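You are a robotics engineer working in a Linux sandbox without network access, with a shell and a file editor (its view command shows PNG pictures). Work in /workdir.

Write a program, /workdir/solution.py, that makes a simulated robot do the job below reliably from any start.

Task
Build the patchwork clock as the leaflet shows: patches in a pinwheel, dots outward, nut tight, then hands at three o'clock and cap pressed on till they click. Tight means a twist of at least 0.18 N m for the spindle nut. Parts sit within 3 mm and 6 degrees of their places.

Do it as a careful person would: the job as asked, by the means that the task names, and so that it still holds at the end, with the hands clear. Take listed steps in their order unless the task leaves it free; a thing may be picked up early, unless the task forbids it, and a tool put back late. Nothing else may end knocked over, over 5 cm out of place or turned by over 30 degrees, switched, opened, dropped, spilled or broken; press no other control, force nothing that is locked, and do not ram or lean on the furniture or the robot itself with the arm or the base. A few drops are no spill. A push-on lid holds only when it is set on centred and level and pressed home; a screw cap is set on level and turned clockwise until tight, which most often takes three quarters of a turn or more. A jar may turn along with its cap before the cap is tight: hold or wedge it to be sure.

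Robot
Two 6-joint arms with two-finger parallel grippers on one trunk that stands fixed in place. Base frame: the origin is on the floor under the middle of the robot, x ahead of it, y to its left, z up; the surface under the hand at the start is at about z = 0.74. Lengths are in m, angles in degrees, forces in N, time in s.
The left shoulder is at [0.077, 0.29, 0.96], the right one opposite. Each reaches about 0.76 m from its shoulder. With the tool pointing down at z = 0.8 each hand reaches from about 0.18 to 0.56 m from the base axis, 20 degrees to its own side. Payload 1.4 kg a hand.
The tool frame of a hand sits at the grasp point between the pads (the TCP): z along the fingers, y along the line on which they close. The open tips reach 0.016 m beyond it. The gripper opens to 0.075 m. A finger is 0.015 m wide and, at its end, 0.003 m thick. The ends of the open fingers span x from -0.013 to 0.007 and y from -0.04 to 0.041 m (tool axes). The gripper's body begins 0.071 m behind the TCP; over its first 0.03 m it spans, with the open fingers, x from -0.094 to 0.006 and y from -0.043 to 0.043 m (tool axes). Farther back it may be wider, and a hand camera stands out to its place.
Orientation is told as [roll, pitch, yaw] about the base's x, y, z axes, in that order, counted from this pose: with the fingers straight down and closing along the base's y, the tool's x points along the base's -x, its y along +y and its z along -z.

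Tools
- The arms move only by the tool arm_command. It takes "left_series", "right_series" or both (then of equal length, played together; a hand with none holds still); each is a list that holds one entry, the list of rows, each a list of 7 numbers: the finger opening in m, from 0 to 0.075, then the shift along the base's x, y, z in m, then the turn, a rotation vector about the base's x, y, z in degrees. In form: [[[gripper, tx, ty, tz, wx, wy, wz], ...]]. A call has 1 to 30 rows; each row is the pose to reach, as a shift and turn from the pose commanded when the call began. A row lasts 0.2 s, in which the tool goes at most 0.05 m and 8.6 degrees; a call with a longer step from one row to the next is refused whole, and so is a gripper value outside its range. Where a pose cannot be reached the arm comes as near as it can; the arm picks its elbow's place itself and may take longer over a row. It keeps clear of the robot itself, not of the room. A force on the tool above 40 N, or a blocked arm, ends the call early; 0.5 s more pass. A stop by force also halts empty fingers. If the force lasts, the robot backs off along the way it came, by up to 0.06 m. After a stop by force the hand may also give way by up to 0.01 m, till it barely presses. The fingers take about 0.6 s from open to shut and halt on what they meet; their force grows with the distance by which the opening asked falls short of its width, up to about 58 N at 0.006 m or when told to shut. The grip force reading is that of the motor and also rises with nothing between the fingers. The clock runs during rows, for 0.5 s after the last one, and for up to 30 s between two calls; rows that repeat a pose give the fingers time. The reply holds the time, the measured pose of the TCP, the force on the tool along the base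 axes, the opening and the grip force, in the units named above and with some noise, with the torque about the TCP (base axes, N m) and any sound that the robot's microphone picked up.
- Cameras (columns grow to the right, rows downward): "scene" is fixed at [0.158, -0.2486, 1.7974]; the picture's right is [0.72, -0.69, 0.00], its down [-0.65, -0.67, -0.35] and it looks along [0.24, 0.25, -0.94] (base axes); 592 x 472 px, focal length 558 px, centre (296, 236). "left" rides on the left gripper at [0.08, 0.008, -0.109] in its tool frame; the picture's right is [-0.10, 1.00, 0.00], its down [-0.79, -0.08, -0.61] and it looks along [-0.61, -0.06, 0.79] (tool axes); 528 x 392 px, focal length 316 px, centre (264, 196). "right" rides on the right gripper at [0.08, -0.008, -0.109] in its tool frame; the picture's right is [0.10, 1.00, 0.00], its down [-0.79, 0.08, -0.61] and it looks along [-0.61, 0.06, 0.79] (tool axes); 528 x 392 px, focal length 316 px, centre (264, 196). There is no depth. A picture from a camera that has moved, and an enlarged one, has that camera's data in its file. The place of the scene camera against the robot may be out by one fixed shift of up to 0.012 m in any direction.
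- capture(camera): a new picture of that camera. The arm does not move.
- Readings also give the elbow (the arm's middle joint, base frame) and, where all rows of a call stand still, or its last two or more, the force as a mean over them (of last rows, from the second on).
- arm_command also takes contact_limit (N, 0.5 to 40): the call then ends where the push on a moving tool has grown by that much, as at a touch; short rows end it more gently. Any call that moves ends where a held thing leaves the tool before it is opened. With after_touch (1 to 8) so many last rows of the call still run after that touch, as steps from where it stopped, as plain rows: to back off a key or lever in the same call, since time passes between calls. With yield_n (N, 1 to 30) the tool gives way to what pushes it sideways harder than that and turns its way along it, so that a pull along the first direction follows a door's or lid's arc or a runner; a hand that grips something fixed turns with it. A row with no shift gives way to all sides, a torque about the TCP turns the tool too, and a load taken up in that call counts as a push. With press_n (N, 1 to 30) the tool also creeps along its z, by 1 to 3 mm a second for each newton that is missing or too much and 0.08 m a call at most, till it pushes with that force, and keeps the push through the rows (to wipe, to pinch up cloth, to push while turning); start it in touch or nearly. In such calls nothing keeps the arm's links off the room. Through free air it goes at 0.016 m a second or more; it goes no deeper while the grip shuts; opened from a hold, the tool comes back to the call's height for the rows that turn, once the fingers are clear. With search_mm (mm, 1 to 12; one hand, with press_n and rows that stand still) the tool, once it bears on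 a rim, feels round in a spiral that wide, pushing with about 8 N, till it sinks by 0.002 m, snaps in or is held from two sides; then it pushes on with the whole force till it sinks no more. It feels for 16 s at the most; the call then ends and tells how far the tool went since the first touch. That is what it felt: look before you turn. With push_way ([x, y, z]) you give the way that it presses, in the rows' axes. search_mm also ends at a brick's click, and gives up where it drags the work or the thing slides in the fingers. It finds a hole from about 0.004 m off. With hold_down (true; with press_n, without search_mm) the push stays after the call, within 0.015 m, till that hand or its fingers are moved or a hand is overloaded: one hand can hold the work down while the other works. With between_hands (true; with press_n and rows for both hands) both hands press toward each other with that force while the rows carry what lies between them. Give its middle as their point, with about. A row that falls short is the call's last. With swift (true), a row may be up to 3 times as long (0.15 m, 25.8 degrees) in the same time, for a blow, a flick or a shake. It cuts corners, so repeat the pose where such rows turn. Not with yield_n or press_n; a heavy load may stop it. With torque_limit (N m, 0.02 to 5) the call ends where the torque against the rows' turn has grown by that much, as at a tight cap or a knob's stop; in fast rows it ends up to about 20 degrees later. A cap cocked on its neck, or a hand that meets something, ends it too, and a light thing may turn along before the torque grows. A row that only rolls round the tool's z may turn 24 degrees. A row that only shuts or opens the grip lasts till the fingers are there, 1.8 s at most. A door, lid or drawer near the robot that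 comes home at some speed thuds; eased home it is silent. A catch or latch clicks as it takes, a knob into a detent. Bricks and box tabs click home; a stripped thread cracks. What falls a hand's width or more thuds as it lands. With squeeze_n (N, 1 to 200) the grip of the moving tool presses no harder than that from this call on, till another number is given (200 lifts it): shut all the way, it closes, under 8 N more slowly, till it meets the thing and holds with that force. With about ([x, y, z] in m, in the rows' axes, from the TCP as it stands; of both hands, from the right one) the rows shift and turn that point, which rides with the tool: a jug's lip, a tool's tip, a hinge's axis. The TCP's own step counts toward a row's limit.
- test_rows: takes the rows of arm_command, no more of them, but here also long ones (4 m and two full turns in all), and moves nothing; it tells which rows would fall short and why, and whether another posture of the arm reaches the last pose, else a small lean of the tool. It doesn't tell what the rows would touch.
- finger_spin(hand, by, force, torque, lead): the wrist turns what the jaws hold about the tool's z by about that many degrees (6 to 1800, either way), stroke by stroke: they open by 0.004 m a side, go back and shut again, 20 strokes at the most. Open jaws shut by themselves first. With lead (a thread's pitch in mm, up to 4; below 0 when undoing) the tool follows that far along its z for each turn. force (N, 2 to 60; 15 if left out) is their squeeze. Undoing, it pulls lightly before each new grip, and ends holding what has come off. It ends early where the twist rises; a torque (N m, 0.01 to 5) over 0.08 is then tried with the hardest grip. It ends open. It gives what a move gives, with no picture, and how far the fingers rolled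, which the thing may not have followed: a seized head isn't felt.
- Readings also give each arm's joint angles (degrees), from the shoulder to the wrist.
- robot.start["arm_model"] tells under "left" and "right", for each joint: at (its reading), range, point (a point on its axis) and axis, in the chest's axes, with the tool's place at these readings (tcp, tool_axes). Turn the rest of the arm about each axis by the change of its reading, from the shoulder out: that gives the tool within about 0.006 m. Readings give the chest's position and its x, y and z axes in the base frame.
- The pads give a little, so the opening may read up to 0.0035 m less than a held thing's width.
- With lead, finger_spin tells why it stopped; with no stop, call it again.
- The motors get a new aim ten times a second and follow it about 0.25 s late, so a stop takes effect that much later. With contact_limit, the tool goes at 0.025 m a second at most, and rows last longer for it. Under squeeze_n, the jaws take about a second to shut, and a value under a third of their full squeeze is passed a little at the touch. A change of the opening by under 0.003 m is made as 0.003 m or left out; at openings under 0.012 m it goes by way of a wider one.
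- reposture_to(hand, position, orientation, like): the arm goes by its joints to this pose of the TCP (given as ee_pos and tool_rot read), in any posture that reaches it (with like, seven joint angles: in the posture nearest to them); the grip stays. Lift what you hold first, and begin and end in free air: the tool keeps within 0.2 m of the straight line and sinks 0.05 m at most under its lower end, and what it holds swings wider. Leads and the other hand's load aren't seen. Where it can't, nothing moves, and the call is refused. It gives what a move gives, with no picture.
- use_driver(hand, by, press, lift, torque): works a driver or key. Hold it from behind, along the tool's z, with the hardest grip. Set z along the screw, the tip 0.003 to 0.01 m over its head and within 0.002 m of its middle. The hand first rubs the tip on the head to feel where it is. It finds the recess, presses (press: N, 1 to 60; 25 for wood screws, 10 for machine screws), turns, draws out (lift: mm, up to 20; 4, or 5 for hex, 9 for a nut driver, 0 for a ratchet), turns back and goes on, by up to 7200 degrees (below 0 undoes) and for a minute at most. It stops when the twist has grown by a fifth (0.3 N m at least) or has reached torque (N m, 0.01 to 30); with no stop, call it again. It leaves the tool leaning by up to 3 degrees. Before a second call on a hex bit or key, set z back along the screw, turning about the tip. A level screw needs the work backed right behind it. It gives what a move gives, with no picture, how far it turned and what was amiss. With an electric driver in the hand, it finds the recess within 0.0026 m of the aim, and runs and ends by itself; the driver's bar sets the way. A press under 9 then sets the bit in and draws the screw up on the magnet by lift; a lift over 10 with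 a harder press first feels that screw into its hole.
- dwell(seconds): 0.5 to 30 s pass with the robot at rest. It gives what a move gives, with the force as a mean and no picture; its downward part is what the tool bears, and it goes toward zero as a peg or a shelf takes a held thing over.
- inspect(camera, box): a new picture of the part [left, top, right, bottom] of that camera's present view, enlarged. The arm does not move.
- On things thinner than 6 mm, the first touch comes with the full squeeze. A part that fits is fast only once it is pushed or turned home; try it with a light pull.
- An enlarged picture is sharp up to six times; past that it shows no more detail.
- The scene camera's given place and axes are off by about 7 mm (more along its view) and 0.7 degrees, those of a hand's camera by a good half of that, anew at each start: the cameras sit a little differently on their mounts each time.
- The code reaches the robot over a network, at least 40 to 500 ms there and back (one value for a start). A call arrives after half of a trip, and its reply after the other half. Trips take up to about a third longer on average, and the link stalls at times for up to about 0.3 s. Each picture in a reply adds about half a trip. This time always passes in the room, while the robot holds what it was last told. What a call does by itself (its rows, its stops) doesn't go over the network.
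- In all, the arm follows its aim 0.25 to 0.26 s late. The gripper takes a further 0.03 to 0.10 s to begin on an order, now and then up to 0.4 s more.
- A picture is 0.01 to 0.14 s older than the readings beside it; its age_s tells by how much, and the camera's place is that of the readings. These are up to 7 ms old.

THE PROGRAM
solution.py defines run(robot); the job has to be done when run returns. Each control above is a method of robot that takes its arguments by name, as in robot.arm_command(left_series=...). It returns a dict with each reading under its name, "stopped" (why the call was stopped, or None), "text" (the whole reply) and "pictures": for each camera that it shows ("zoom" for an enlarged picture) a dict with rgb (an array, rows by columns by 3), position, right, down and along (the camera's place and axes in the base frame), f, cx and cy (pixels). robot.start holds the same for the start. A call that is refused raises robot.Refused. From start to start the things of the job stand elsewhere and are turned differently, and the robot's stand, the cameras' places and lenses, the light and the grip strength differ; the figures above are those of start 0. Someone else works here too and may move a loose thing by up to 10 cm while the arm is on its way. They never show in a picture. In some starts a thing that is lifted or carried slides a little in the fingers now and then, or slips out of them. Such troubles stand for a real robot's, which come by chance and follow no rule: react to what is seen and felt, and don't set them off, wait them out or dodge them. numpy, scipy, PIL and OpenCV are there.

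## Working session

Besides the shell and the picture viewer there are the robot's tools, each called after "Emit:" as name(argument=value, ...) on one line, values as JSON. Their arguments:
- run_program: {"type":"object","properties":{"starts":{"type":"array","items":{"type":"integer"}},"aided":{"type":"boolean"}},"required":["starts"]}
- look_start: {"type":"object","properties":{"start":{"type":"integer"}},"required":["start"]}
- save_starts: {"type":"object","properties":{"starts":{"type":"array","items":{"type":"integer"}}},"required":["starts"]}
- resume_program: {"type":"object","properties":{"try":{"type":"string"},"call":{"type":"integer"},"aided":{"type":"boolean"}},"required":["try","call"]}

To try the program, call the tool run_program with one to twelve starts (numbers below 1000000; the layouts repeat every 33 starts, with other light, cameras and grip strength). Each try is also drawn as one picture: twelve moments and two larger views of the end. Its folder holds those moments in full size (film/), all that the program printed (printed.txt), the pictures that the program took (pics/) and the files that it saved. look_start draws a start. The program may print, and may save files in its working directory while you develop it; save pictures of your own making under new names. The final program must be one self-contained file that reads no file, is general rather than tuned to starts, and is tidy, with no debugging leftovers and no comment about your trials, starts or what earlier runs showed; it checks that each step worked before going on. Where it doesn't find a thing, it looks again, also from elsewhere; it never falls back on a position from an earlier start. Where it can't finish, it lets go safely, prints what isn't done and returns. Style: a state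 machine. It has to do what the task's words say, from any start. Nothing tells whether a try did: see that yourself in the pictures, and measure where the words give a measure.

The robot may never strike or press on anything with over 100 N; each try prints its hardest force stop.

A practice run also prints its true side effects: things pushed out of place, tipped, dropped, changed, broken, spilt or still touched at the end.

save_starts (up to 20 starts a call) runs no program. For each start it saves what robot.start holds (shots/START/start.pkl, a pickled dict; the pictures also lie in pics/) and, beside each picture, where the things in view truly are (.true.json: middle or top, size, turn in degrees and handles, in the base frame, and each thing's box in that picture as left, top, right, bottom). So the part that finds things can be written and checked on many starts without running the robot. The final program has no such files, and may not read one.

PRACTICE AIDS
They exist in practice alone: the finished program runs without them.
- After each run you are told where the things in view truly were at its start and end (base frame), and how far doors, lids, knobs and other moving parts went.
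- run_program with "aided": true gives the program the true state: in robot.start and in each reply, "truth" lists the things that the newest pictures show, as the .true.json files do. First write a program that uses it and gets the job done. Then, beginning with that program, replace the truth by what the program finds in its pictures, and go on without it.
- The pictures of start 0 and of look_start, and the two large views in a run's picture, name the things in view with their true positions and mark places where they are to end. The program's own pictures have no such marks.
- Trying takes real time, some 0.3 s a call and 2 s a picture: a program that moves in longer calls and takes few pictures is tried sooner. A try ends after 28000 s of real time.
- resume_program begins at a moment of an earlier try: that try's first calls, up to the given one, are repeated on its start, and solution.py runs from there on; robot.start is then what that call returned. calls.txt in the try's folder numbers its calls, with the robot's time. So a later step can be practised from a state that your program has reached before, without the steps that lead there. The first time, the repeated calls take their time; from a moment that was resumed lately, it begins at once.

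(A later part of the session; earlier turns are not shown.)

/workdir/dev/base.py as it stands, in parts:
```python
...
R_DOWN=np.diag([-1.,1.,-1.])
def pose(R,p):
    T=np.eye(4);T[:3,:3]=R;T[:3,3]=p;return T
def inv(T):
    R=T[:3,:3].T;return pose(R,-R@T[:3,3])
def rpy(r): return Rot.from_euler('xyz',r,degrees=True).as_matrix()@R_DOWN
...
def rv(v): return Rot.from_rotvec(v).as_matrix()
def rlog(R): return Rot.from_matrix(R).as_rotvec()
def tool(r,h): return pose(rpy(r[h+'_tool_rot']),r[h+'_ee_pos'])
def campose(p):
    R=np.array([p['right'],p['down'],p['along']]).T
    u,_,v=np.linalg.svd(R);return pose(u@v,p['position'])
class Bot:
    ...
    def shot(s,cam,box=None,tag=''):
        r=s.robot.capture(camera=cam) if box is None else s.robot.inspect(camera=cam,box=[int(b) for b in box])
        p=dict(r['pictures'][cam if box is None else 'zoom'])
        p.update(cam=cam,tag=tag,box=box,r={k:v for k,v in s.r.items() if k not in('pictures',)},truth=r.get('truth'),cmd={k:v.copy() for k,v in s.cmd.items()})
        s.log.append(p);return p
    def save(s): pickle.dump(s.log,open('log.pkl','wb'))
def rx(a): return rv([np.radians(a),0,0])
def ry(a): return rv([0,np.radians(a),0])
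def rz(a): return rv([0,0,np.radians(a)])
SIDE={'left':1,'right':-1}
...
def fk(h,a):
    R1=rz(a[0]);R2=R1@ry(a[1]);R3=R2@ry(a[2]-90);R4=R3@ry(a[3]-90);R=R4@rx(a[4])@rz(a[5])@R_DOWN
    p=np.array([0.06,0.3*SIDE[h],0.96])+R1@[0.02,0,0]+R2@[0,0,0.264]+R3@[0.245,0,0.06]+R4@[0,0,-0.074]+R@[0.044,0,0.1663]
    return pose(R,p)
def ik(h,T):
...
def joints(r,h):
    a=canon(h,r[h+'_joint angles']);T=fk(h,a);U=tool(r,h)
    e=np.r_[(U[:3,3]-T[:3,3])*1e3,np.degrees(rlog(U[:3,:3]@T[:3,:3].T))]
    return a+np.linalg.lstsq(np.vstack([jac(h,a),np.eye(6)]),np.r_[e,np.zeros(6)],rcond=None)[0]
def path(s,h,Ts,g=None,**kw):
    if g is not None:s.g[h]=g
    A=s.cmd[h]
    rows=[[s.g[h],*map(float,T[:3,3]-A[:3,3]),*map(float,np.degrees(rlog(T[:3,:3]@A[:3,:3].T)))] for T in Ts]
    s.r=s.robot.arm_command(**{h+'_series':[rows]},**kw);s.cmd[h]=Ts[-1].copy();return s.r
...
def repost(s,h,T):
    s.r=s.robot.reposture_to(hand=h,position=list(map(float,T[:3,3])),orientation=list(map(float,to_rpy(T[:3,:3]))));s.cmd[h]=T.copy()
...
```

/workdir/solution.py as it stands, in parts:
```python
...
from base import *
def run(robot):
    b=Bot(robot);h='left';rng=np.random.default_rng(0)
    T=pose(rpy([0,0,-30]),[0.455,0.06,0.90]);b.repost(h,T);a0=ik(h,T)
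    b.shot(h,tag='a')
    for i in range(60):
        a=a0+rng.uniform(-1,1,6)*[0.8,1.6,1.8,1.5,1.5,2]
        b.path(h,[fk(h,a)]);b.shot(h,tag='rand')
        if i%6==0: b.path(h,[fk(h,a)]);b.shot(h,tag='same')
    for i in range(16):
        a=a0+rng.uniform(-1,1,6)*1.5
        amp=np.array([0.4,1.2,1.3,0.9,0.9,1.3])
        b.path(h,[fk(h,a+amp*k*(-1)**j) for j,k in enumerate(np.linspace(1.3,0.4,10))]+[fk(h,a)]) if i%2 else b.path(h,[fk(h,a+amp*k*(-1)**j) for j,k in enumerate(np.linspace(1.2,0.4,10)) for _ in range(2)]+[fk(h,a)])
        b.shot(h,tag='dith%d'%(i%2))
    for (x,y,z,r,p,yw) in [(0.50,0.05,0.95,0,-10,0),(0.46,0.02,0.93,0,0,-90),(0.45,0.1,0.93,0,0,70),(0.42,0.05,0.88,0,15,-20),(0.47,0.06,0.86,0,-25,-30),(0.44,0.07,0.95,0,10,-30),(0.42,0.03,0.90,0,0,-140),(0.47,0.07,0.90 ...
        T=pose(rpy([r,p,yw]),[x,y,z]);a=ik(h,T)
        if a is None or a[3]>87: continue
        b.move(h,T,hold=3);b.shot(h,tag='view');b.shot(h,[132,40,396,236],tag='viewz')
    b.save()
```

```bash
cd /workdir/dev && python3 -c "import matplotlib; print(matplotlib.__version__)"; pip list 2>/dev/null | tr -s ' ' | tr '\n' ';' | cut -c1-1500; which gcc g++ cc; cat > t2.py <<'E'
from base import *
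import sys,glob
np.set_printoptions(precision=2,suppress=True,linewidth=200)
L=pickle.load(open(sorted(glob.glob('../runs/*/log.pkl'))[-1],'rb'));h='left'
Q=np.array([joints(p['r'],h) for p in L]);C=np.array([ik(h,p['cmd'][h]) for p in L])
print('fk err',np.abs([fk(h,q)[:3,3]-tool(p['r'],h)[:3,3] for p,q in zip(L,Q)]).max(0)*1000)
for i,p in enumerate(L):
    if p['tag'][:4] in('dith','same') or p['tag']=='view': print(p['tag'],C[i]-Q[i],(Q[i]-Q[i-1]) if p['tag']=='same' else (tool(p['r'],h)[:3,3]-p['cmd'][h][:3,3])*1000)
E
python3 t2.py
```

```text
fk err [0.02 0.02 0.02]Traceback (most recent call last):
  File "<string>", line 1, in <module>
    import matplotlib; print(matplotlib.__version__)
    ^^^^^^^^^^^^^^^^^
ModuleNotFoundError: No module named 'matplotlib'
which: no gcc in (/usr/local/sbin:/usr/local/bin:/usr/sbin:/usr/bin:/sbin:/bin)
which: no g++ in (/usr/local/sbin:/usr/local/bin:/usr/sbin:/usr/bin:/sbin:/bin)
which: no cc in (/usr/local/sbin:/usr/local/bin:/usr/sbin:/usr/bin:/sbin:/bin)
```

```bash
cd /workdir && python3 -c "
import sys; sys.path.insert(0,'dev')
from base import *
print(ik('left',pose(rpy([0,0,-30]),[0.455,0.06,0.90])),ik('left',pose(rpy([0,-5,-30]),[0.44,0.07,0.87])))" && sed -i 's/pose(rpy(\[0,0,-30\]),\[0.455,0.06,0.90\])/pose(rpy([0,-5,-30]),[0.44,0.07,0.87])/' solution.py
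```

```text
None [-31.11156026  47.92054852  61.23200998  65.84837764   0.09687283
   1.10733149]
```

Emit:
run_program(starts=[2])

```text
start 2: the program crashed; ended at 82 s after 143 calls; force stops 0; side effects: none; picture: runs/008_start2/film.png
truly, at the start (base frame, m): clock board middle [0.457, 0.05, 0.782], turned -90.0 degrees; clock patch middle [0.378, 0.178, 0.758], turned 12.0 degrees; clock patch middle [0.386, 0.313, 0.758], turned -45.0 degrees; clock patch middle [0.556, 0.25, 0.758], turned -147.0 degrees; clock patch middle [0.496, 0.343, 0.758], turned -60.0 degrees; hour strip middle [0.534, -0.095, 0.753], turned 0.0 degrees; hour strip middle [0.55, -0.152, 0.753], turned -90.0 degrees; hour strip middle [0.55, -0.208, 0.753], turned -90.0 degrees; hour strip middle [0.584, -0.28, 0.753], turned 19.0 degrees; centre square middle [0.478, -0.106, 0.755], turned 73.0 degrees; spindle nut middle [0.46, -0.18, 0.75], turned 180.0 degrees; hour hand middle [0.419, -0.124, 0.75], turned -87.0 degrees; minute hand middle [0.231, -0.169, 0.744], turned -3.0 degrees; spindle cap middle [0.435, -0.266, 0.752], turned -72.0 degrees; patch board middle [0.465, 0.265, 0.743], turned -90.0 degrees; clock parts board middle [0.48, -0.18, 0.746], turned -90.0 degrees
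truly, at the end (base frame, m): clock board middle [0.457, 0.05, 0.782], turned -90.0 degrees; clock patch middle [0.378, 0.178, 0.758], turned 12.0 degrees; clock patch middle [0.386, 0.313, 0.758], turned -45.0 degrees; clock patch middle [0.556, 0.25, 0.758], turned -147.0 degrees; clock patch middle [0.496, 0.343, 0.758], turned -60.0 degrees; hour strip middle [0.534, -0.095, 0.753], turned 0.0 degrees; hour strip middle [0.55, -0.152, 0.753], turned -90.0 degrees; hour strip middle [0.55, -0.208, 0.753], turned -90.0 degrees; hour strip middle [0.584, -0.28, 0.753], turned 19.0 degrees; centre square middle [0.478, -0.106, 0.755], turned 73.0 degrees; spindle nut middle [0.46, -0.18, 0.75], turned 180.0 degrees; hour hand middle [0.419, -0.124, 0.75], turned -87.0 degrees; minute hand middle [0.231, -0.169, 0.744], turned -3.0 degrees; spindle cap middle [0.435, -0.266, 0.752], turned -72.0 degrees; patch board middle [0.465, 0.265, 0.743], turned -90.0 degrees; clock parts board middle [0.48, -0.18, 0.746], turned -90.0 degrees
Traceback (most recent call last):
  File "solution.py", line 14, in run
    b.path(h,[fk(h,a+amp*k*(-1)**j) for j,k in enumerate(np.linspace(1.3,0.4,10))]+[fk(h,a)]) if i%2 else b.path(h,[fk(h,a+amp*k*(-1)**j) for j,k in enumerate(np.linspace(1.2,0.4,10)) for _ in range(2)]+[fk(h,a)])
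                                                                                                          ~~~~~~^^^^^^^^^^^^^^^^^^^^^^^^^^^^^^^^^^^^^^^^^^^^^^^^^^^^^^^^^^^^^^^^^^^^^^^^^^^^^^^^^^^^^^^^^^^^^^^^^^^^^
  File "/workdir/dev/base.py", line 65, in path
    s.r=s.robot.arm_command(**{h+'_series':[rows]},**kw);s.cmd[h]=Ts[-1].copy();return s.r
        ~~~~~~~~~~~~~~~~~~~^^^^^^^^^^^^^^^^^^^^^^^^^^^^^
Refused: row 3 steps farther than a row can; nothing moved
```

```bash
cd /workdir/dev; python3 t2.py
```

```text
fk err [0.02 0.02 0.02]
```

```bash
cd /workdir && python3 - <<'E'
s=open('solution.py').read()
s=s.replace("def run(robot):\n    b=Bot(robot);","def run(robot):\n    b=Bot(robot)\n    try: go(b)\n    finally: b.save()\ndef go(b):\n    ").replace("[0.4,1.2,1.3,0.9,0.9,1.3]","[0.4,1.2,-1.3,0.9,0.9,1.3]")
open('solution.py','w').write(s)
E
cat > dev/plot.py <<'E'
import numpy as np, cv2
COL=[(200,0,0),(0,130,0),(0,0,220),(0,140,200),(180,0,180),(0,0,0)]
def panel(series,title='',w=420,h=320,line=False):
    im=np.full((h,w,3),255,np.uint8)
    X=np.concatenate([np.asarray(s[0],float) for s in series]);Y=np.concatenate([np.asarray(s[1],float) for s in series])
    x0,x1,y0,y1=X.min(),X.max()+1e-9,Y.min(),Y.max()+1e-9
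    f=lambda x,y:(int(40+(x-x0)/(x1-x0)*(w-50)),int(h-20-(y-y0)/(y1-y0)*(h-40)))
    for lo,hi,ax in((x0,x1,0),(y0,y1,1)):
        st=10**np.floor(np.log10((hi-lo)/2));st*=1 if (hi-lo)/st<8 else (2 if (hi-lo)/st<14 else 5)
        for t in np.arange(np.ceil(lo/st)*st,hi,st):
            a,b=(f(t,y0),f(t,y1)) if ax==0 else (f(x0,t),f(x1,t))
            cv2.line(im,a,b,(220,220,220));cv2.putText(im,f'{t:.3g}' if abs(t)>1e-9 else '0',(a[0]-10,h-5) if ax==0 else (0,a[1]+4),0,.4,(0,0,0))
    for s,c in zip(series,COL*5):
        P=[f(x,y) for x,y in zip(*s)]
        for p in P: cv2.circle(im,p,2,c,-1)
        if line: cv2.polylines(im,[np.array(P)],False,c)
    cv2.putText(im,title,(45,14),0,.5,(0,0,0));return im
def grid(ims,cols,out):
    h=max(i.shape[0] for i in ims);w=max(i.shape[1] for i in ims);rows=(len(ims)+cols-1)//cols
    M=np.zeros((h*rows,w*cols,3),np.uint8)
    for k,i in enumerate(ims): M[k//cols*h:k//cols*h+i.shape[0],k%cols*w:k%cols*w+i.shape[1]]=i
    cv2.imwrite(out,M[...,::-1])
E
```

```text
(no output)
```

Emit:
run_program(starts=[2])

```text
start 2: the program ran to its end; ended at 163 s after 183 calls; force stops 0; side effects: none; picture: runs/009_start2/film.png
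truly, at the start (base frame, m): clock board middle [0.457, 0.05, 0.782], turned -90.0 degrees; clock patch middle [0.378, 0.178, 0.758], turned 12.0 degrees; clock patch middle [0.386, 0.313, 0.758], turned -45.0 degrees; clock patch middle [0.556, 0.25, 0.758], turned -147.0 degrees; clock patch middle [0.496, 0.343, 0.758], turned -60.0 degrees; hour strip middle [0.534, -0.095, 0.753], turned 0.0 degrees; hour strip middle [0.55, -0.152, 0.753], turned -90.0 degrees; hour strip middle [0.55, -0.208, 0.753], turned -90.0 degrees; hour strip middle [0.584, -0.28, 0.753], turned 19.0 degrees; centre square middle [0.478, -0.106, 0.755], turned 73.0 degrees; spindle nut middle [0.46, -0.18, 0.75], turned 180.0 degrees; hour hand middle [0.419, -0.124, 0.75], turned -87.0 degrees; minute hand middle [0.231, -0.169, 0.744], turned -3.0 degrees; spindle cap middle [0.435, -0.266, 0.752], turned -72.0 degrees; patch board middle [0.465, 0.265, 0.743], turned -90.0 degrees; clock parts board middle [0.48, -0.18, 0.746], turned -90.0 degrees
truly, at the end (base frame, m): clock board middle [0.457, 0.05, 0.782], turned -90.0 degrees; clock patch middle [0.378, 0.178, 0.758], turned 12.0 degrees; clock patch middle [0.386, 0.313, 0.758], turned -45.0 degrees; clock patch middle [0.556, 0.25, 0.758], turned -147.0 degrees; clock patch middle [0.496, 0.343, 0.758], turned -60.0 degrees; hour strip middle [0.534, -0.095, 0.753], turned 0.0 degrees; hour strip middle [0.55, -0.152, 0.753], turned -90.0 degrees; hour strip middle [0.55, -0.208, 0.753], turned -90.0 degrees; hour strip middle [0.584, -0.28, 0.753], turned 19.0 degrees; centre square middle [0.478, -0.106, 0.755], turned 73.0 degrees; spindle nut middle [0.46, -0.18, 0.75], turned 180.0 degrees; hour hand middle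 [0.419, -0.124, 0.75], turned -87.0 degrees; minute hand middle [0.231, -0.169, 0.744], turned -3.0 degrees; spindle cap middle [0.435, -0.266, 0.752], turned -72.0 degrees; clock parts board middle [0.48, -0.18, 0.746], turned -90.0 degrees; patch board middle [0.465, 0.265, 0.743], turned -90.0 degrees
```

```bash
cd /workdir/dev; cat >> t2.py <<'E'
from plot import *
I=[i for i,p in enumerate(L) if p['tag']=='rand'];I=np.array(I)
grid([panel([((C[I]-Q[I-1])[:,j],(C[I]-Q[I])[:,j])],f'j{j+1} err after vs err before') for j in range(6)],3,'m1.png')
E
python3 t2.py
```

```text
fk err [0.03 0.02 0.01]
same [-0.03  0.03 -0.62 -1.26  1.1   0.69] [ 0.04 -0.   -0.21 -0.    0.06 -0.02]
same [-0.08  1.59  0.36 -0.74  0.23 -0.53] [ 0.04 -0.    0.34 -0.16 -0.05  0.03]
same [-0.16  1.52  0.1   0.37  0.36  0.87] [ 0.    0.04  0.    0.01  0.   -0.  ]
same [-0.58  0.48  0.36 -1.34  0.36 -0.66] [-0.06  0.02 -0.02 -0.36  0.04 -0.37]
same [-0.12  1.09 -1.39  0.96 -0.38  0.91] [-0.02  0.   -0.01 -0.01  0.03  0.31]
same [ 0.46 -0.93 -1.38 -0.02  0.22 -0.72] [-0.02  0.01 -0.14 -0.06  0.05 -0.14]
same [ 0.39 -0.34  0.7   0.42  1.18 -0.69] [ 0.01  0.    0.04  0.01  0.05 -0.1 ]
same [ 0.57  0.64  0.61 -0.75  0.92 -0.64] [-0.02  0.01  0.01 -0.01  0.09 -0.19]
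same [ 0.09 -1.4  -1.14 -1.11 -0.09 -0.77] [-0.    0.01 -0.01 -0.01 -0.   -0.1 ]
same [ 0.13 -0.68 -0.76  0.41 -0.34  0.22] [ 0.02 -0.01 -0.1  -0.02 -0.05 -0.01]
dith0 [ 0.13  0.08 -0.22 -0.18 -0.26  0.12] [-1.52  0.74 -0.24]
dith1 [-0.28 -1.11 -0.05 -0.56  0.58  0.29] [-3.47  2.84 -8.1 ]
dith0 [-0.02  0.49 -0.42  0.02 -0.32  0.07] [-0.3   1.56  1.91]
dith1 [ 0.41 -0.4  -0.04 -0.46  0.66 -0.18] [-5.09 -3.13 -3.14]
dith0 [ 0.02  0.48 -0.07 -0.04  0.14 -0.03] [-0.02 -0.63  3.3 ]
dith1 [ 0.04  0.22 -0.11  0.53  0.14 -0.22] [ 1.39 -1.83  0.85]
dith0 [-0.11 -1.11 -0.69 -0.06 -0.39 -0.  ] [ -3.37   4.28 -11.07]
dith1 [-0.09 -1.38 -0.42  0.43 -0.15 -0.22] [ -1.24   1.91 -11.99]
dith0 [ 0.    0.22 -0.4  -0.01  0.31 -0.02] [-1.86  0.04  0.1 ]
dith1 [ 0.28  0.95 -0.11  0.24 -0.6  -0.29] [ 1.54 -1.59  6.32]
dith0 [-0.06 -0.82 -0.37 -0.14 -0.38  0.04] [-2.31  3.25 -7.48]
dith1 [ 0.11  0.76 -0.4   0.5  -0.58  0.05] [ 1.71 -0.03  3.88]
dith0 [ 0.13  0.21 -0.28  0.07 -0.23  0.14] [-0.7   0.18  0.42]
dith1 [-0.37  0.49 -0.36 -0.35  0.72  0.29] [-1.51  2.1   2.32]
dith0 [ 0.14  0.39 -0.03 -0.17 -0.23  0.05] [-0.38 -0.21  2.83]
dith1 [ 0.39  0.37  0.19 -0.45  0.49  0.42] [-2.38 -3.36  3.69]
view [ 0.51 -2.15  0.93  0.61  0.1   0.89] [  2.2  -5.4 -11.6]
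view [-0.48 -2.29  1.07 -1.33 -0.97 -0.77] [ -0.2   7.3 -13.9]
view [-0.37  1.49 -1.02  0.75  1.01 -0.76] [-0.6  0.6  5.8]
```

View /workdir/dev/m1.png

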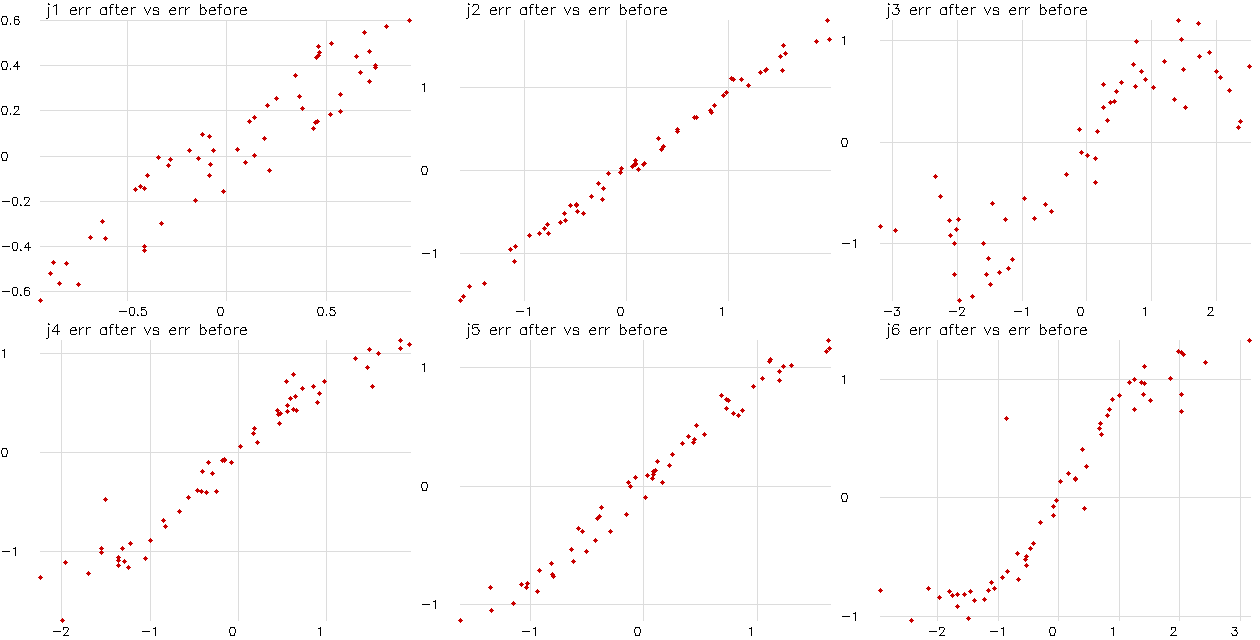

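```bash
cd /workdir && cat >> dev/base.py <<'E'
def zoom_at(s,h,P,size,tag=''):
    p=s.robot.start['pictures'][h]
    C=campose(p) if h=='scene' else tool(s.r,h)@inv(tool(s.robot.start,h))@campose(p)
    x=inv(C)@np.r_[P,1];u=p['f']*x[:2]/x[2]+[p['cx'],p['cy']];w=max(p['cx']/6,p['f']*size/x[2]/2);hh=w*p['cy']/p['cx']
    u=np.clip(u,[w,hh],[2*p['cx']-w,2*p['cy']-hh])
    return s.shot(h,[u[0]-w,u[1]-hh,u[0]+w,u[1]+hh],tag)
Bot.zoom_at=zoom_at
E
cat > solution.py <<'E'
import sys; sys.path.insert(0,'/workdir/dev')
from base import *
def run(robot):
    b=Bot(robot)
    try: go(b)
    finally: b.save()
def ok(a): return a is not None and abs(a[3])<85 and a[2]>35 and abs(a[5])<114 and abs(a[4])<80
def jmove(b,h,a1,hold=2):
    a0=ik(h,b.cmd[h]);n=1
    while True:
        Ts=[fk(h,a0+(a1-a0)*k/n) for k in range(n+1)]
        if all(np.linalg.norm(A[:3,3]-B[:3,3])<0.045 and np.degrees(np.linalg.norm(rlog(A[:3,:3]@B[:3,:3].T)))<7.5 for A,B in zip(Ts,Ts[1:])):break
        n+=1
    Ts=Ts[1:]+[Ts[-1]]*hold
    while Ts: b.path(h,Ts[:12]);Ts=Ts[12:]
def go(b):
    rng=np.random.default_rng(1);c=np.array([0.431,-0.009,0.775])
    for h in('left','right'):
        s=SIDE[h];b.repost(h,pose(rpy([0,0,0]),[0.3,0.38*s,0.97]))
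    for h in('left','right'):
        s=SIDE[h];n=0
        while n<26:
            R=rz(-s*38+rng.uniform(-100,100))@ry(rng.uniform(-35,25))@rx(rng.uniform(-20,20))@R_DOWN
            p=c+[0,0,rng.uniform(0.09,0.15)];p=p+R[:,0]*[1,1,0]*0.04-R[:,2]*[1,1,0]*0.12+rng.uniform(-.02,.02,3)*[1,1,0]
            a=ik(h,pose(R,p))
            if not ok(a): continue
            n+=1;up=b.cmd[h].copy();up[2,3]=max(up[2,3],0.91)
            if ok(ik(h,up)): jmove(b,h,ik(h,up),0)
            jmove(b,h,a);b.shot(h,tag='view')
            if n%3==0: b.zoom_at(h,c+[0,0,0.02],0.12,'spindle')
        jmove(b,h,ik(h,pose(rpy([0,0,0]),[0.3,0.38*s,0.97])))
    # one hand looks at the other
    jmove(b,'left',ik('left',pose(rpy([0,0,0]),[0.28,0.1,0.86])))
    jmove(b,'right',ik('right',pose(rz(90)@ry(-45)@R_DOWN,[0.29,-0.12,0.89])))
    b.shot('right',tag='grip');b.zoom_at('right',[0.30,0.1,0.90],0.2,'grip');b.zoom_at('right',[0.28,0.1,0.86],0.05,'grip')
    b.shot('left',tag='own');b.shot('left',[150,100,380,270],tag='own')
    jmove(b,'left',ik('left',pose(rpy([0,0,-90]),[0.28,0.16,0.86])))
    b.shot('right',tag='grip');b.zoom_at('right',[0.28,0.16,0.90],0.2,'grip')
    b.path('left',[b.cmd['left']]*4,g=0.014);b.zoom_at('right',[0.28,0.16,0.86],0.05,'grip');b.shot('left',[220,130,308,196],tag='own')
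E
```

```text
(no output)
```

Emit:
run_program(starts=[1])

```text
start 1: the program ran to its end; ended at 279 s after 208 calls; force stops 0; side effects: none; picture: runs/010_start1/film.png
truly, at the start (base frame, m): clock board middle [0.443, -0.009, 0.782], turned -89.0 degrees; clock patch middle [0.357, 0.148, 0.756], turned 98.0 degrees; clock patch middle [0.36, 0.234, 0.757], turned -36.0 degrees; clock patch middle [0.574, 0.178, 0.756], turned -179.0 degrees; clock patch middle [0.576, 0.283, 0.756], turned 41.0 degrees; hour strip middle [0.562, -0.136, 0.753], turned -87.0 degrees; hour strip middle [0.55, -0.202, 0.753], turned -90.0 degrees; hour strip middle [0.558, -0.284, 0.753], turned 58.0 degrees; hour strip middle [0.476, -0.258, 0.753], turned -86.0 degrees; centre square middle [0.423, -0.128, 0.755], turned 49.0 degrees; spindle nut middle [0.458, -0.204, 0.75], turned 125.0 degrees; hour hand middle [0.381, -0.182, 0.757], turned 166.0 degrees; minute hand middle [0.28, -0.267, 0.744], turned -141.0 degrees; clock parts board middle [0.48, -0.23, 0.746], turned -90.0 degrees; patch board middle [0.465, 0.215, 0.743], turned -90.0 degrees
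truly, at the end (base frame, m): clock board middle [0.443, -0.009, 0.782], turned -89.0 degrees; clock patch middle [0.357, 0.148, 0.756], turned 98.0 degrees; clock patch middle [0.36, 0.234, 0.757], turned -36.0 degrees; clock patch middle [0.574, 0.178, 0.756], turned -179.0 degrees; clock patch middle [0.576, 0.283, 0.756], turned 41.0 degrees; hour strip middle [0.562, -0.136, 0.753], turned -87.0 degrees; hour strip middle [0.55, -0.202, 0.753], turned -90.0 degrees; hour strip middle [0.558, -0.284, 0.753], turned 58.0 degrees; hour strip middle [0.476, -0.258, 0.753], turned -86.0 degrees; centre square middle [0.423, -0.128, 0.755], turned 49.0 degrees; spindle nut middle [0.458, -0.204, 0.75], turned 125.0 degrees; minute hand middle [0.28, -0.267, 0.744], turned -141.0 degrees; patch board middle [0.465, 0.215, 0.743], turned -90.0 degrees; clock parts board middle [0.48, -0.23, 0.746], turned -90.0 degrees
```

```bash
cd /workdir/dev; cat > show.py <<'E'
import pickle,glob,sys
from plot import *
L=pickle.load(open(sorted(glob.glob('../runs/*/log.pkl'))[-1],'rb'))
grid([p['rgb'] for p in L if p['tag'] in sys.argv[1:]][:9],3,'m1.png')
E
python3 show.py grip own
```

```text
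(no output)
```

View /workdir/dev/m1.png

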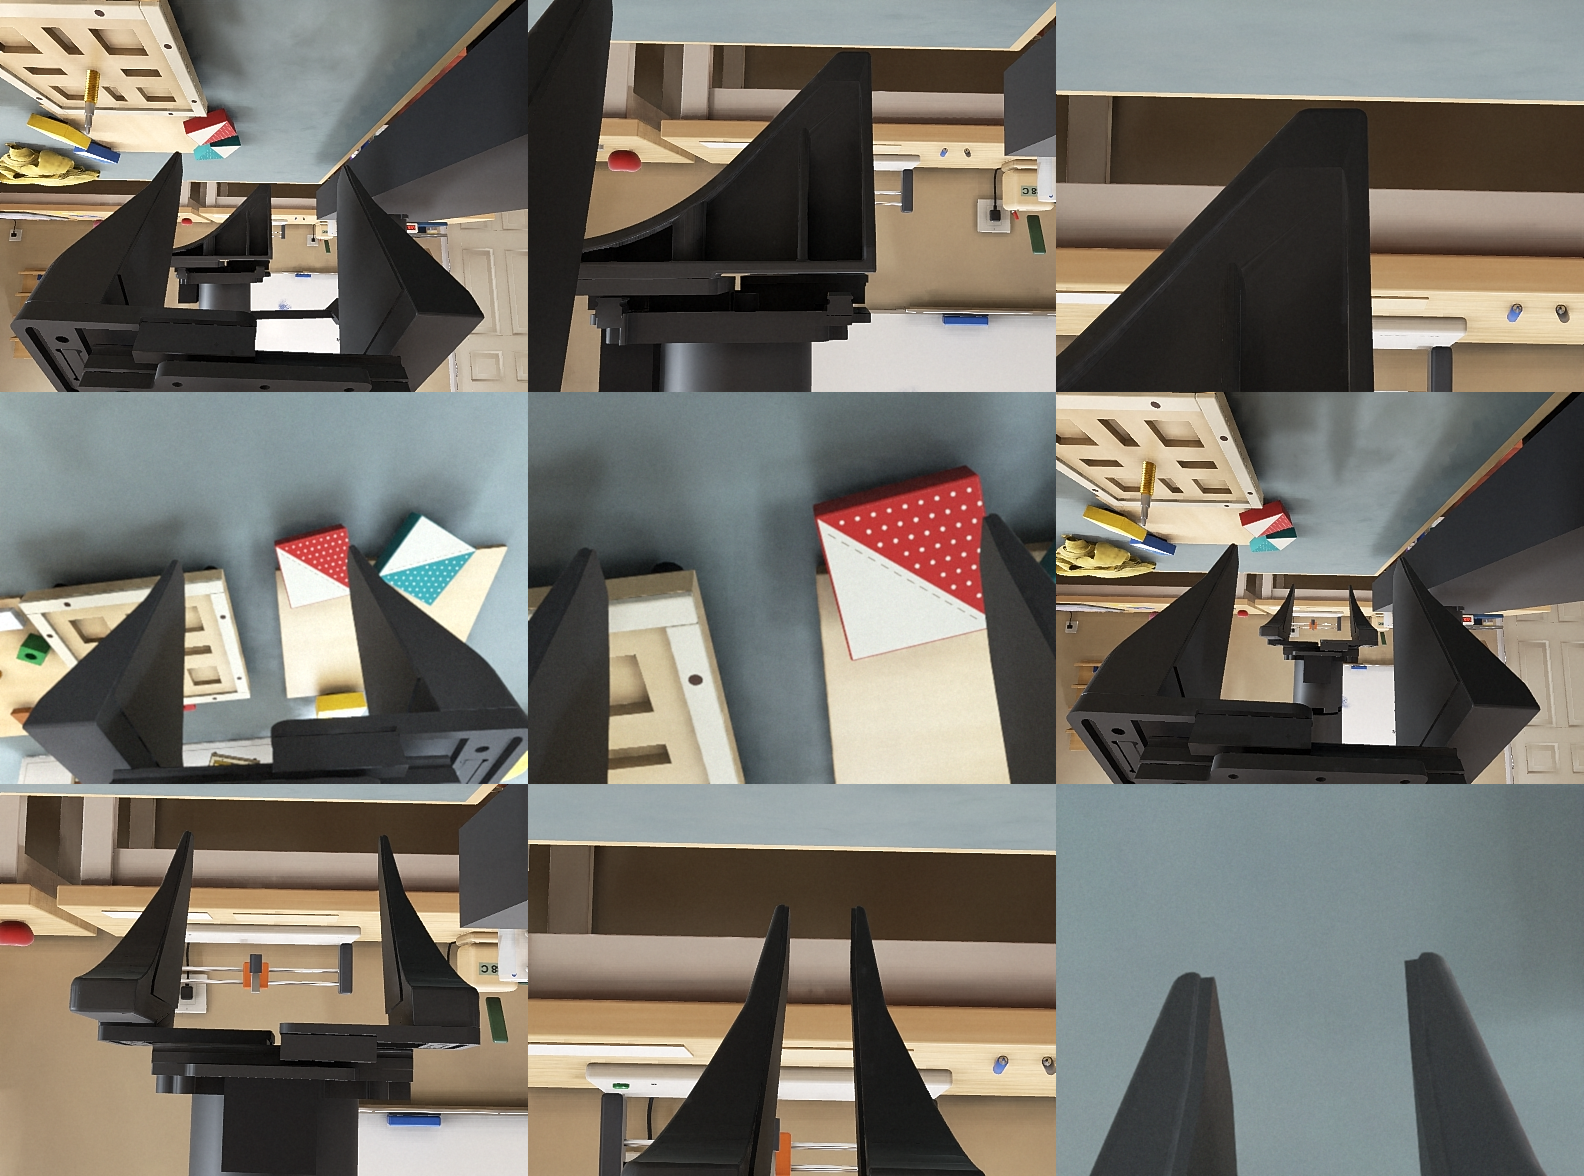

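```bash
cd /workdir/dev && cat > t3.py <<'E'
from base import *
import cv2
np.set_printoptions(precision=1,suppress=True,linewidth=200)
L=pickle.load(open('../runs/010_start1/log.pkl','rb'));G=[p for p in L if p['tag']=='grip']
def bp(p,uv,ax,val):
    C=inv(tool(p['r'],'left'))@campose(p);d=C[:3,:3]@[(uv[0]-p['cx'])/p['f'],(uv[1]-p['cy'])/p['f'],1]
    return 1000*(C[:3,3]+d*(val-C[ax,3])/d[ax])
print('side tip');o=bp(G[2],(1366-1056,109),1,-.039)
for uv in [(1366,109),(1302,110),(1273,150),(1180,255),(1056,372),(1373,390)]: print(bp(G[2],(uv[0]-1056,uv[1]),1,-.039)-o,end=' ')
print('\nside');o=bp(G[1],(870-528,52),1,-.039)
for uv in [(838,53),(780,120),(720,182),(660,222),(590,240),(875,270),(870,320),(592,335),(850,342),(812,345),(665,345)]: print(bp(G[1],(uv[0]-528,uv[1]),1,-.039)-o,end=' ')
print('\nfront');o=bp(G[4],(286,833-784),0,0.006)
for uv in [(193,832),(186,832),(168,885),(135,940),(100,968),(72,982),(72,1012),(100,1025),(100,1040),(153,1050),(156,1092),(414,1092),(468,1040),(479,995),(440,955),(400,890),(380,835),(385,1015),(174,1015)]: print(bp(G[4],(uv[0],uv[1]-784),0,0.006)-o,end=' ')
print('\nfront tip');o=bp(G[5],(820-528,906-784),0,0.006)
for uv in [(789,908),(777,908),(762,955),(747,1000),(715,1055),(660,1130),(784,1100),(852,908),(864,908),(886,1000),(857,1100)]: print(bp(G[5],(uv[0]-528,uv[1]-784),0,0.006)-o,end=' ')
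print()
np.set_printoptions(precision=4,suppress=True,linewidth=200)
for h in('left','right'):
    A=[]
    for s in range(33):
        d=pickle.load(open(f'/workdir/shots/{s}/start.pkl','rb'));p=d['pictures'][h]
        X=inv(tool(d,h))@campose(p);A.append(np.r_[X[:3,3],np.degrees(rlog(X[:3,:3])),p['f']])
    print(np.mean(A,0),np.std(A,0))
E
python3 t3.py; python3 show.py view; python3 - <<'E'
import sys;sys.path.insert(0,'/workdir/dev')
from plot import *
import pickle
ims=[]
for s in range(0,16):
    d=pickle.load(open(f'/workdir/shots/{s}/start.pkl','rb'))
    ims.append(cv2.resize(d['pictures']['left' if s%2==0 else 'right']['rgb'],None,fx=.7,fy=.7,interpolation=cv2.INTER_AREA))
grid(ims,4,'/workdir/dev/m2.png')
E
```

```text
side tip
[0. 0. 0.] [-11.    0.   -0.6] [-15.8   0.   -7.7] [-31.1   0.  -26.3] [-51.1   0.  -46.6] [  2.2   0.  -48.2] 
side
[-11.2   0.   -0.8] [-30.5   0.  -24.8] [-50.1   0.  -46.6] [-69.5   0.  -60.4] [-92.2   0.  -66.9] [  3.3   0.  -74.8] [  2.    0.  -91.3] [-89.6   0.  -97.7] [ -4.6   0.  -98.6] [-17.3   0.  -99.8] [ -65.7    0.  -100.5] 
front
[ 0.  36.6 -1.8] [ 0.  39.4 -2. ] [  0.   44.9 -23.4] [  0.   56.1 -45.6] [  0.   68.6 -57.2] [  0.   78.9 -63.1] [  0.   77.9 -74.5] [  0.   66.8 -78.8] [  0.   66.3 -84.4] [  0.   45.9 -87. ] [   0.    43.6 -102.5] [  0.  -54.2 -97.1] [  0.  -74.3 -76.5] [  0.  -78.1 -59.1] [  0.  -62.5 -44.5] [  0.  -45.9 -20. ] [  0.  -37.2   1.5] [  0.  -42.  -68.8] [  0.   38.9 -73.4] 
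front tip
[ 0.   7.  -0.9] [ 0.   9.7 -1.1] [  0.   12.4 -12. ] [  0.   15.2 -22.4] [  0.   21.5 -35.2] [  0.   32.6 -52.6] [  0.    5.6 -44.3] [ 0.  -7.3 -0. ] [  0.  -10.    0.2] [  0.  -16.  -20.5] [  0.  -10.7 -43.4] 
[  0.0807   0.0083  -0.1086 -28.4463 -31.3796  91.7561 316.5   ] [0.0002 0.0002 0.0001 0.0742 0.058  0.0616 0.    ]
[  0.0791  -0.0085  -0.1087 -30.5536 -27.7257  81.0967 316.5   ] [0.0002 0.0001 0.0002 0.0783 0.0587 0.0573 0.    ]
```

View /workdir/dev/m2.png

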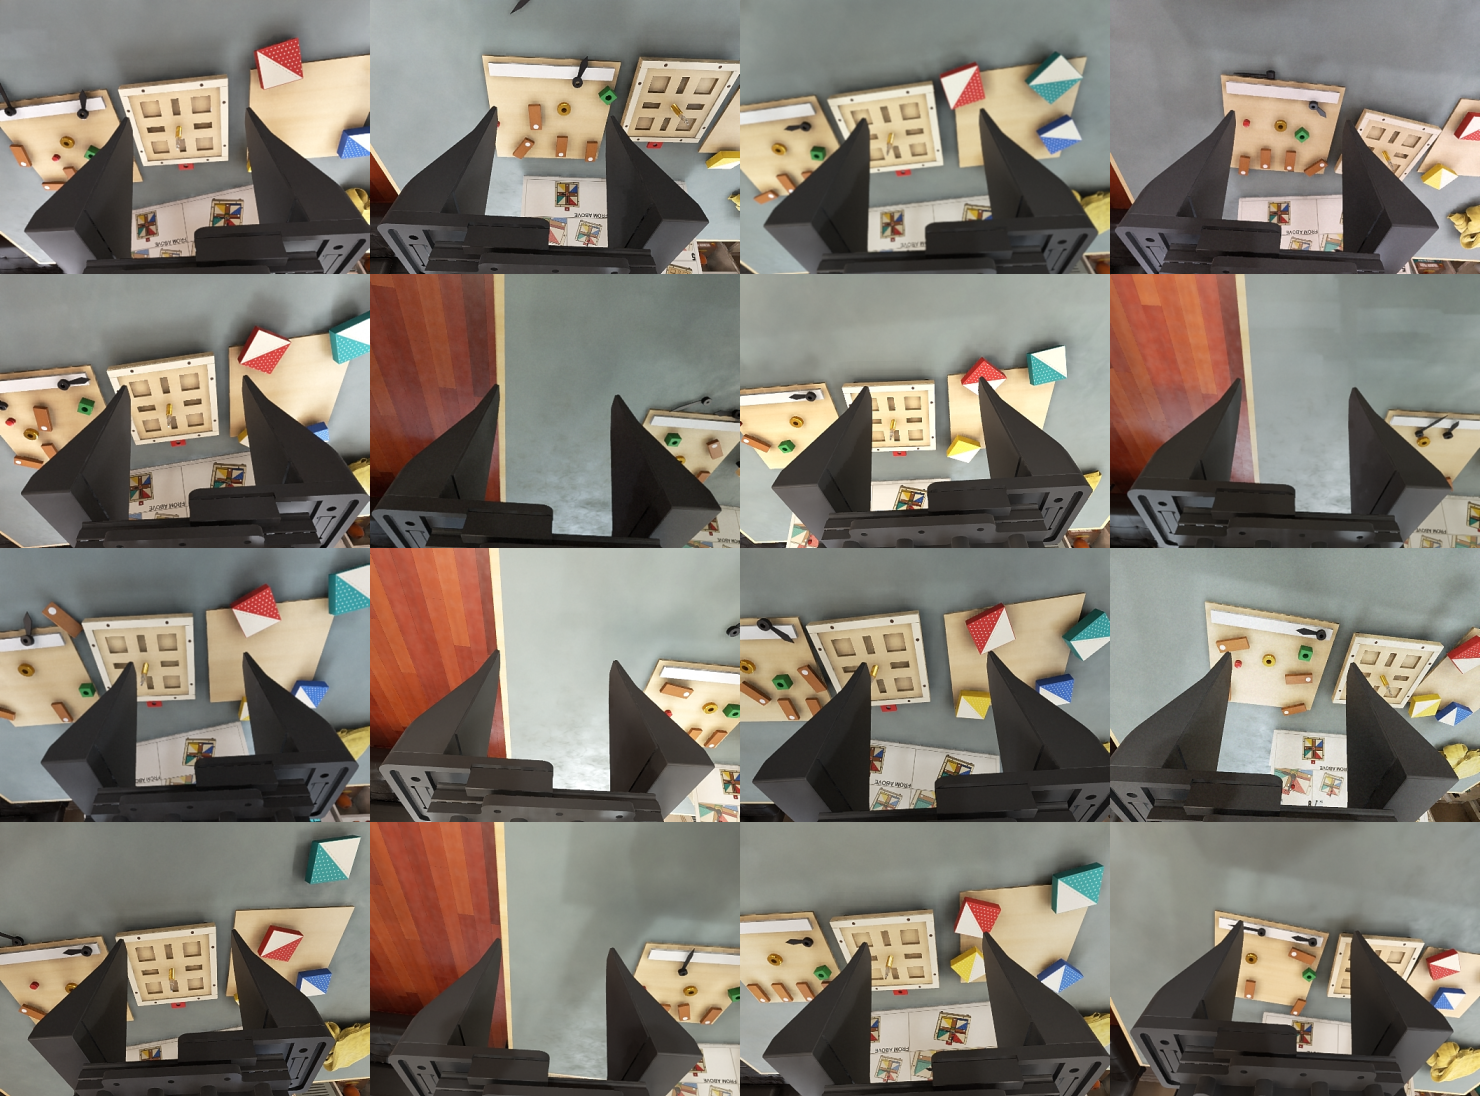

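```bash
mkdir -p /workdir/src && cd /workdir/dev && cat > vis.py <<'E'
from base import *
import cv2
cv2.setNumThreads(1)
MM=1e-3
X,Y,Z=np.eye(3)
def unit(v): return v/np.maximum(np.linalg.norm(v,axis=-1,keepdims=True),1e-12)
def apply(T,P): return np.asarray(P)@T[:3,:3].T+T[:3,3]
class View:
    def __init__(s,p):
        s.rgb=p['rgb'];s.f=p['f'];s.c=np.array([p['cx'],p['cy']])-0.5;s.img=cv2.GaussianBlur(s.rgb.astype(np.float32),(0,0),0.7)
    def project(s,P): return s.f*P[...,:2]/np.maximum(P[...,2:],1e-3)+s.c
    def inside(s,u,m=3): return (u[:,0]>m)&(u[:,1]>m)&(u[:,0]<s.rgb.shape[1]-1-m)&(u[:,1]<s.rgb.shape[0]-1-m)
def sample(img,uv):
    uv=uv.astype(np.float32);return cv2.remap(img,uv[...,0],uv[...,1],cv2.INTER_LINEAR,borderMode=cv2.BORDER_REPLICATE)
def dots(v):
    g=cv2.cvtColor(v.rgb,cv2.COLOR_RGB2GRAY);out=[]
    bg=cv2.morphologyEx(g,cv2.MORPH_CLOSE,np.ones((int(v.f/12)|1,)*2,np.uint8))
    m=((g<0.62*bg)&(bg>140)).astype(np.uint8)
    n,l,st,c=cv2.connectedComponentsWithStats(m)
    for i in range(1,n):
        x,y,w,h,a=st[i]
        if a<5 or a<0.45*w*h or x<3 or y<3 or x+w>g.shape[1]-3: continue
        mm=(l==i).astype(np.uint8);d=cv2.dilate(mm,np.ones((5,5),np.uint8));ring=d-cv2.dilate(mm,np.ones((3,3),np.uint8))
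        if g[ring>0].min()<130 or g[mm>0].min()>0.5*np.median(g[ring>0]): continue
        yy,xx=np.nonzero(d);wt=np.clip(0.9*np.median(g[ring>0])-g[yy,xx],0,None)
        out.append([(xx*wt).sum()/wt.sum(),(yy*wt).sum()/wt.sum()])
    return np.array(out).reshape(-1,2)
E
cat > t4.py <<'E'
from vis import *
from plot import *
from scipy.optimize import least_squares
np.set_printoptions(precision=2,suppress=True,linewidth=200)
def DOT(a=76,b=43.9): return np.array([(s*a,t*b,0) for s in(1,-1) for t in(1,-1)]+[(t*b,s*a,0) for s in(1,-1) for t in(1,-1)])*MM
def dotpose(v,T):
    D=dots(v);P=DOT();u=v.project(apply(T,P));best=(0,)
    if len(D)<3: return None
    for d in D:
        for x in u:
            if np.linalg.norm(d-x)>v.f*0.2: continue
            e=np.linalg.norm((u+d-x)[:,None]-D,axis=2);sc=np.exp(-(e.min(1)/(v.f*.05))**2).sum()
            if sc>best[0]: best=(sc,e)
    if len(best)<2: return None
    e=best[1];ok=e.min(1)<v.f*.06
    if ok.sum()<4: return None
    U=D[e.argmin(1)[ok]]
    f=lambda x:T@pose(rv(x[3:]),x[:3])
    r=least_squares(lambda x:(v.project(apply(f(x),P[ok]))-U).ravel(),np.zeros(6))
    return f(r.x),ok,U,np.sqrt(np.mean(r.fun**2))
if __name__=='__main__':
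    out=[]
    for run,B in(('010_start1',pose(rz(1),[0.431,-0.009,0.774])),('009_start2',pose(rz(0),[0.445,0.05,0.774]))):
        L=pickle.load(open(f'../runs/{run}/log.pkl','rb'))
        for p in L:
            if p['box'] is not None or p['tag'] in('grip','own'): continue
            v=View(p);r=dotpose(v,inv(campose(p))@B)
            if r and r[3]<1: p['T']=r[0];p['dots']=r[1:3];p['run']=run;p['B']=B;out.append(p)
            if p['tag']=='view': print((int(r[1].sum()),round(float(r[3]),2)) if r else None,end=' ')
    pickle.dump(out,open('boardviews.pkl','wb'))
    ims=[]
    for p in [out[0],out[9]]:
        v=View(p);g=np.mgrid[-90:110:0.25,-100:100:0.25].transpose(1,2,0)*MM
        im=sample(p['rgb'],v.project(apply(p['T'],np.dstack([g,g[...,0]*0-0.004]))))
        for k in range(0,800,40): im[k,::4]=0;im[::4,k]=0
        ims.append(im)
    grid(ims,2,'m1.png')
E
python3 t4.py
```

```text
(7, 0.04) (7, 0.07) (8, 0.08) (6, 0.03) (7, 0.03) (8, 0.04) (7, 3.48) (6, 0.03) (4, 0.04) (5, 0.03) (7, 0.03) (7, 0.03) (6, 3.45) (8, 0.04) (8, 0.08) (6, 0.03) (8, 0.04) (8, 0.05) (7, 0.03) (7, 0.03) (6, 0.03) (7, 0.03) (6, 0.04) (8, 0.03) (6, 0.02) (6, 0.06) (5, 0.03) (5, 0.05) (5, 4.36) (7, 0.04) (5, 0.04) (6, 0.06) (5, 0.02) (4, 0.02) (6, 0.06) (7, 0.06) (6, 0.02) (5, 0.04) (4, 0.04) (7, 0.04) None (4, 0.04) (4, 0.04) (7, 0.04) (7, 0.03) None (5, 0.06) (6, 0.04) (5, 0.03) (6, 0.04) (5, 0.04) (7, 0.04) (5, 0.03) (5, 0.04) (5, 0.05) 
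```

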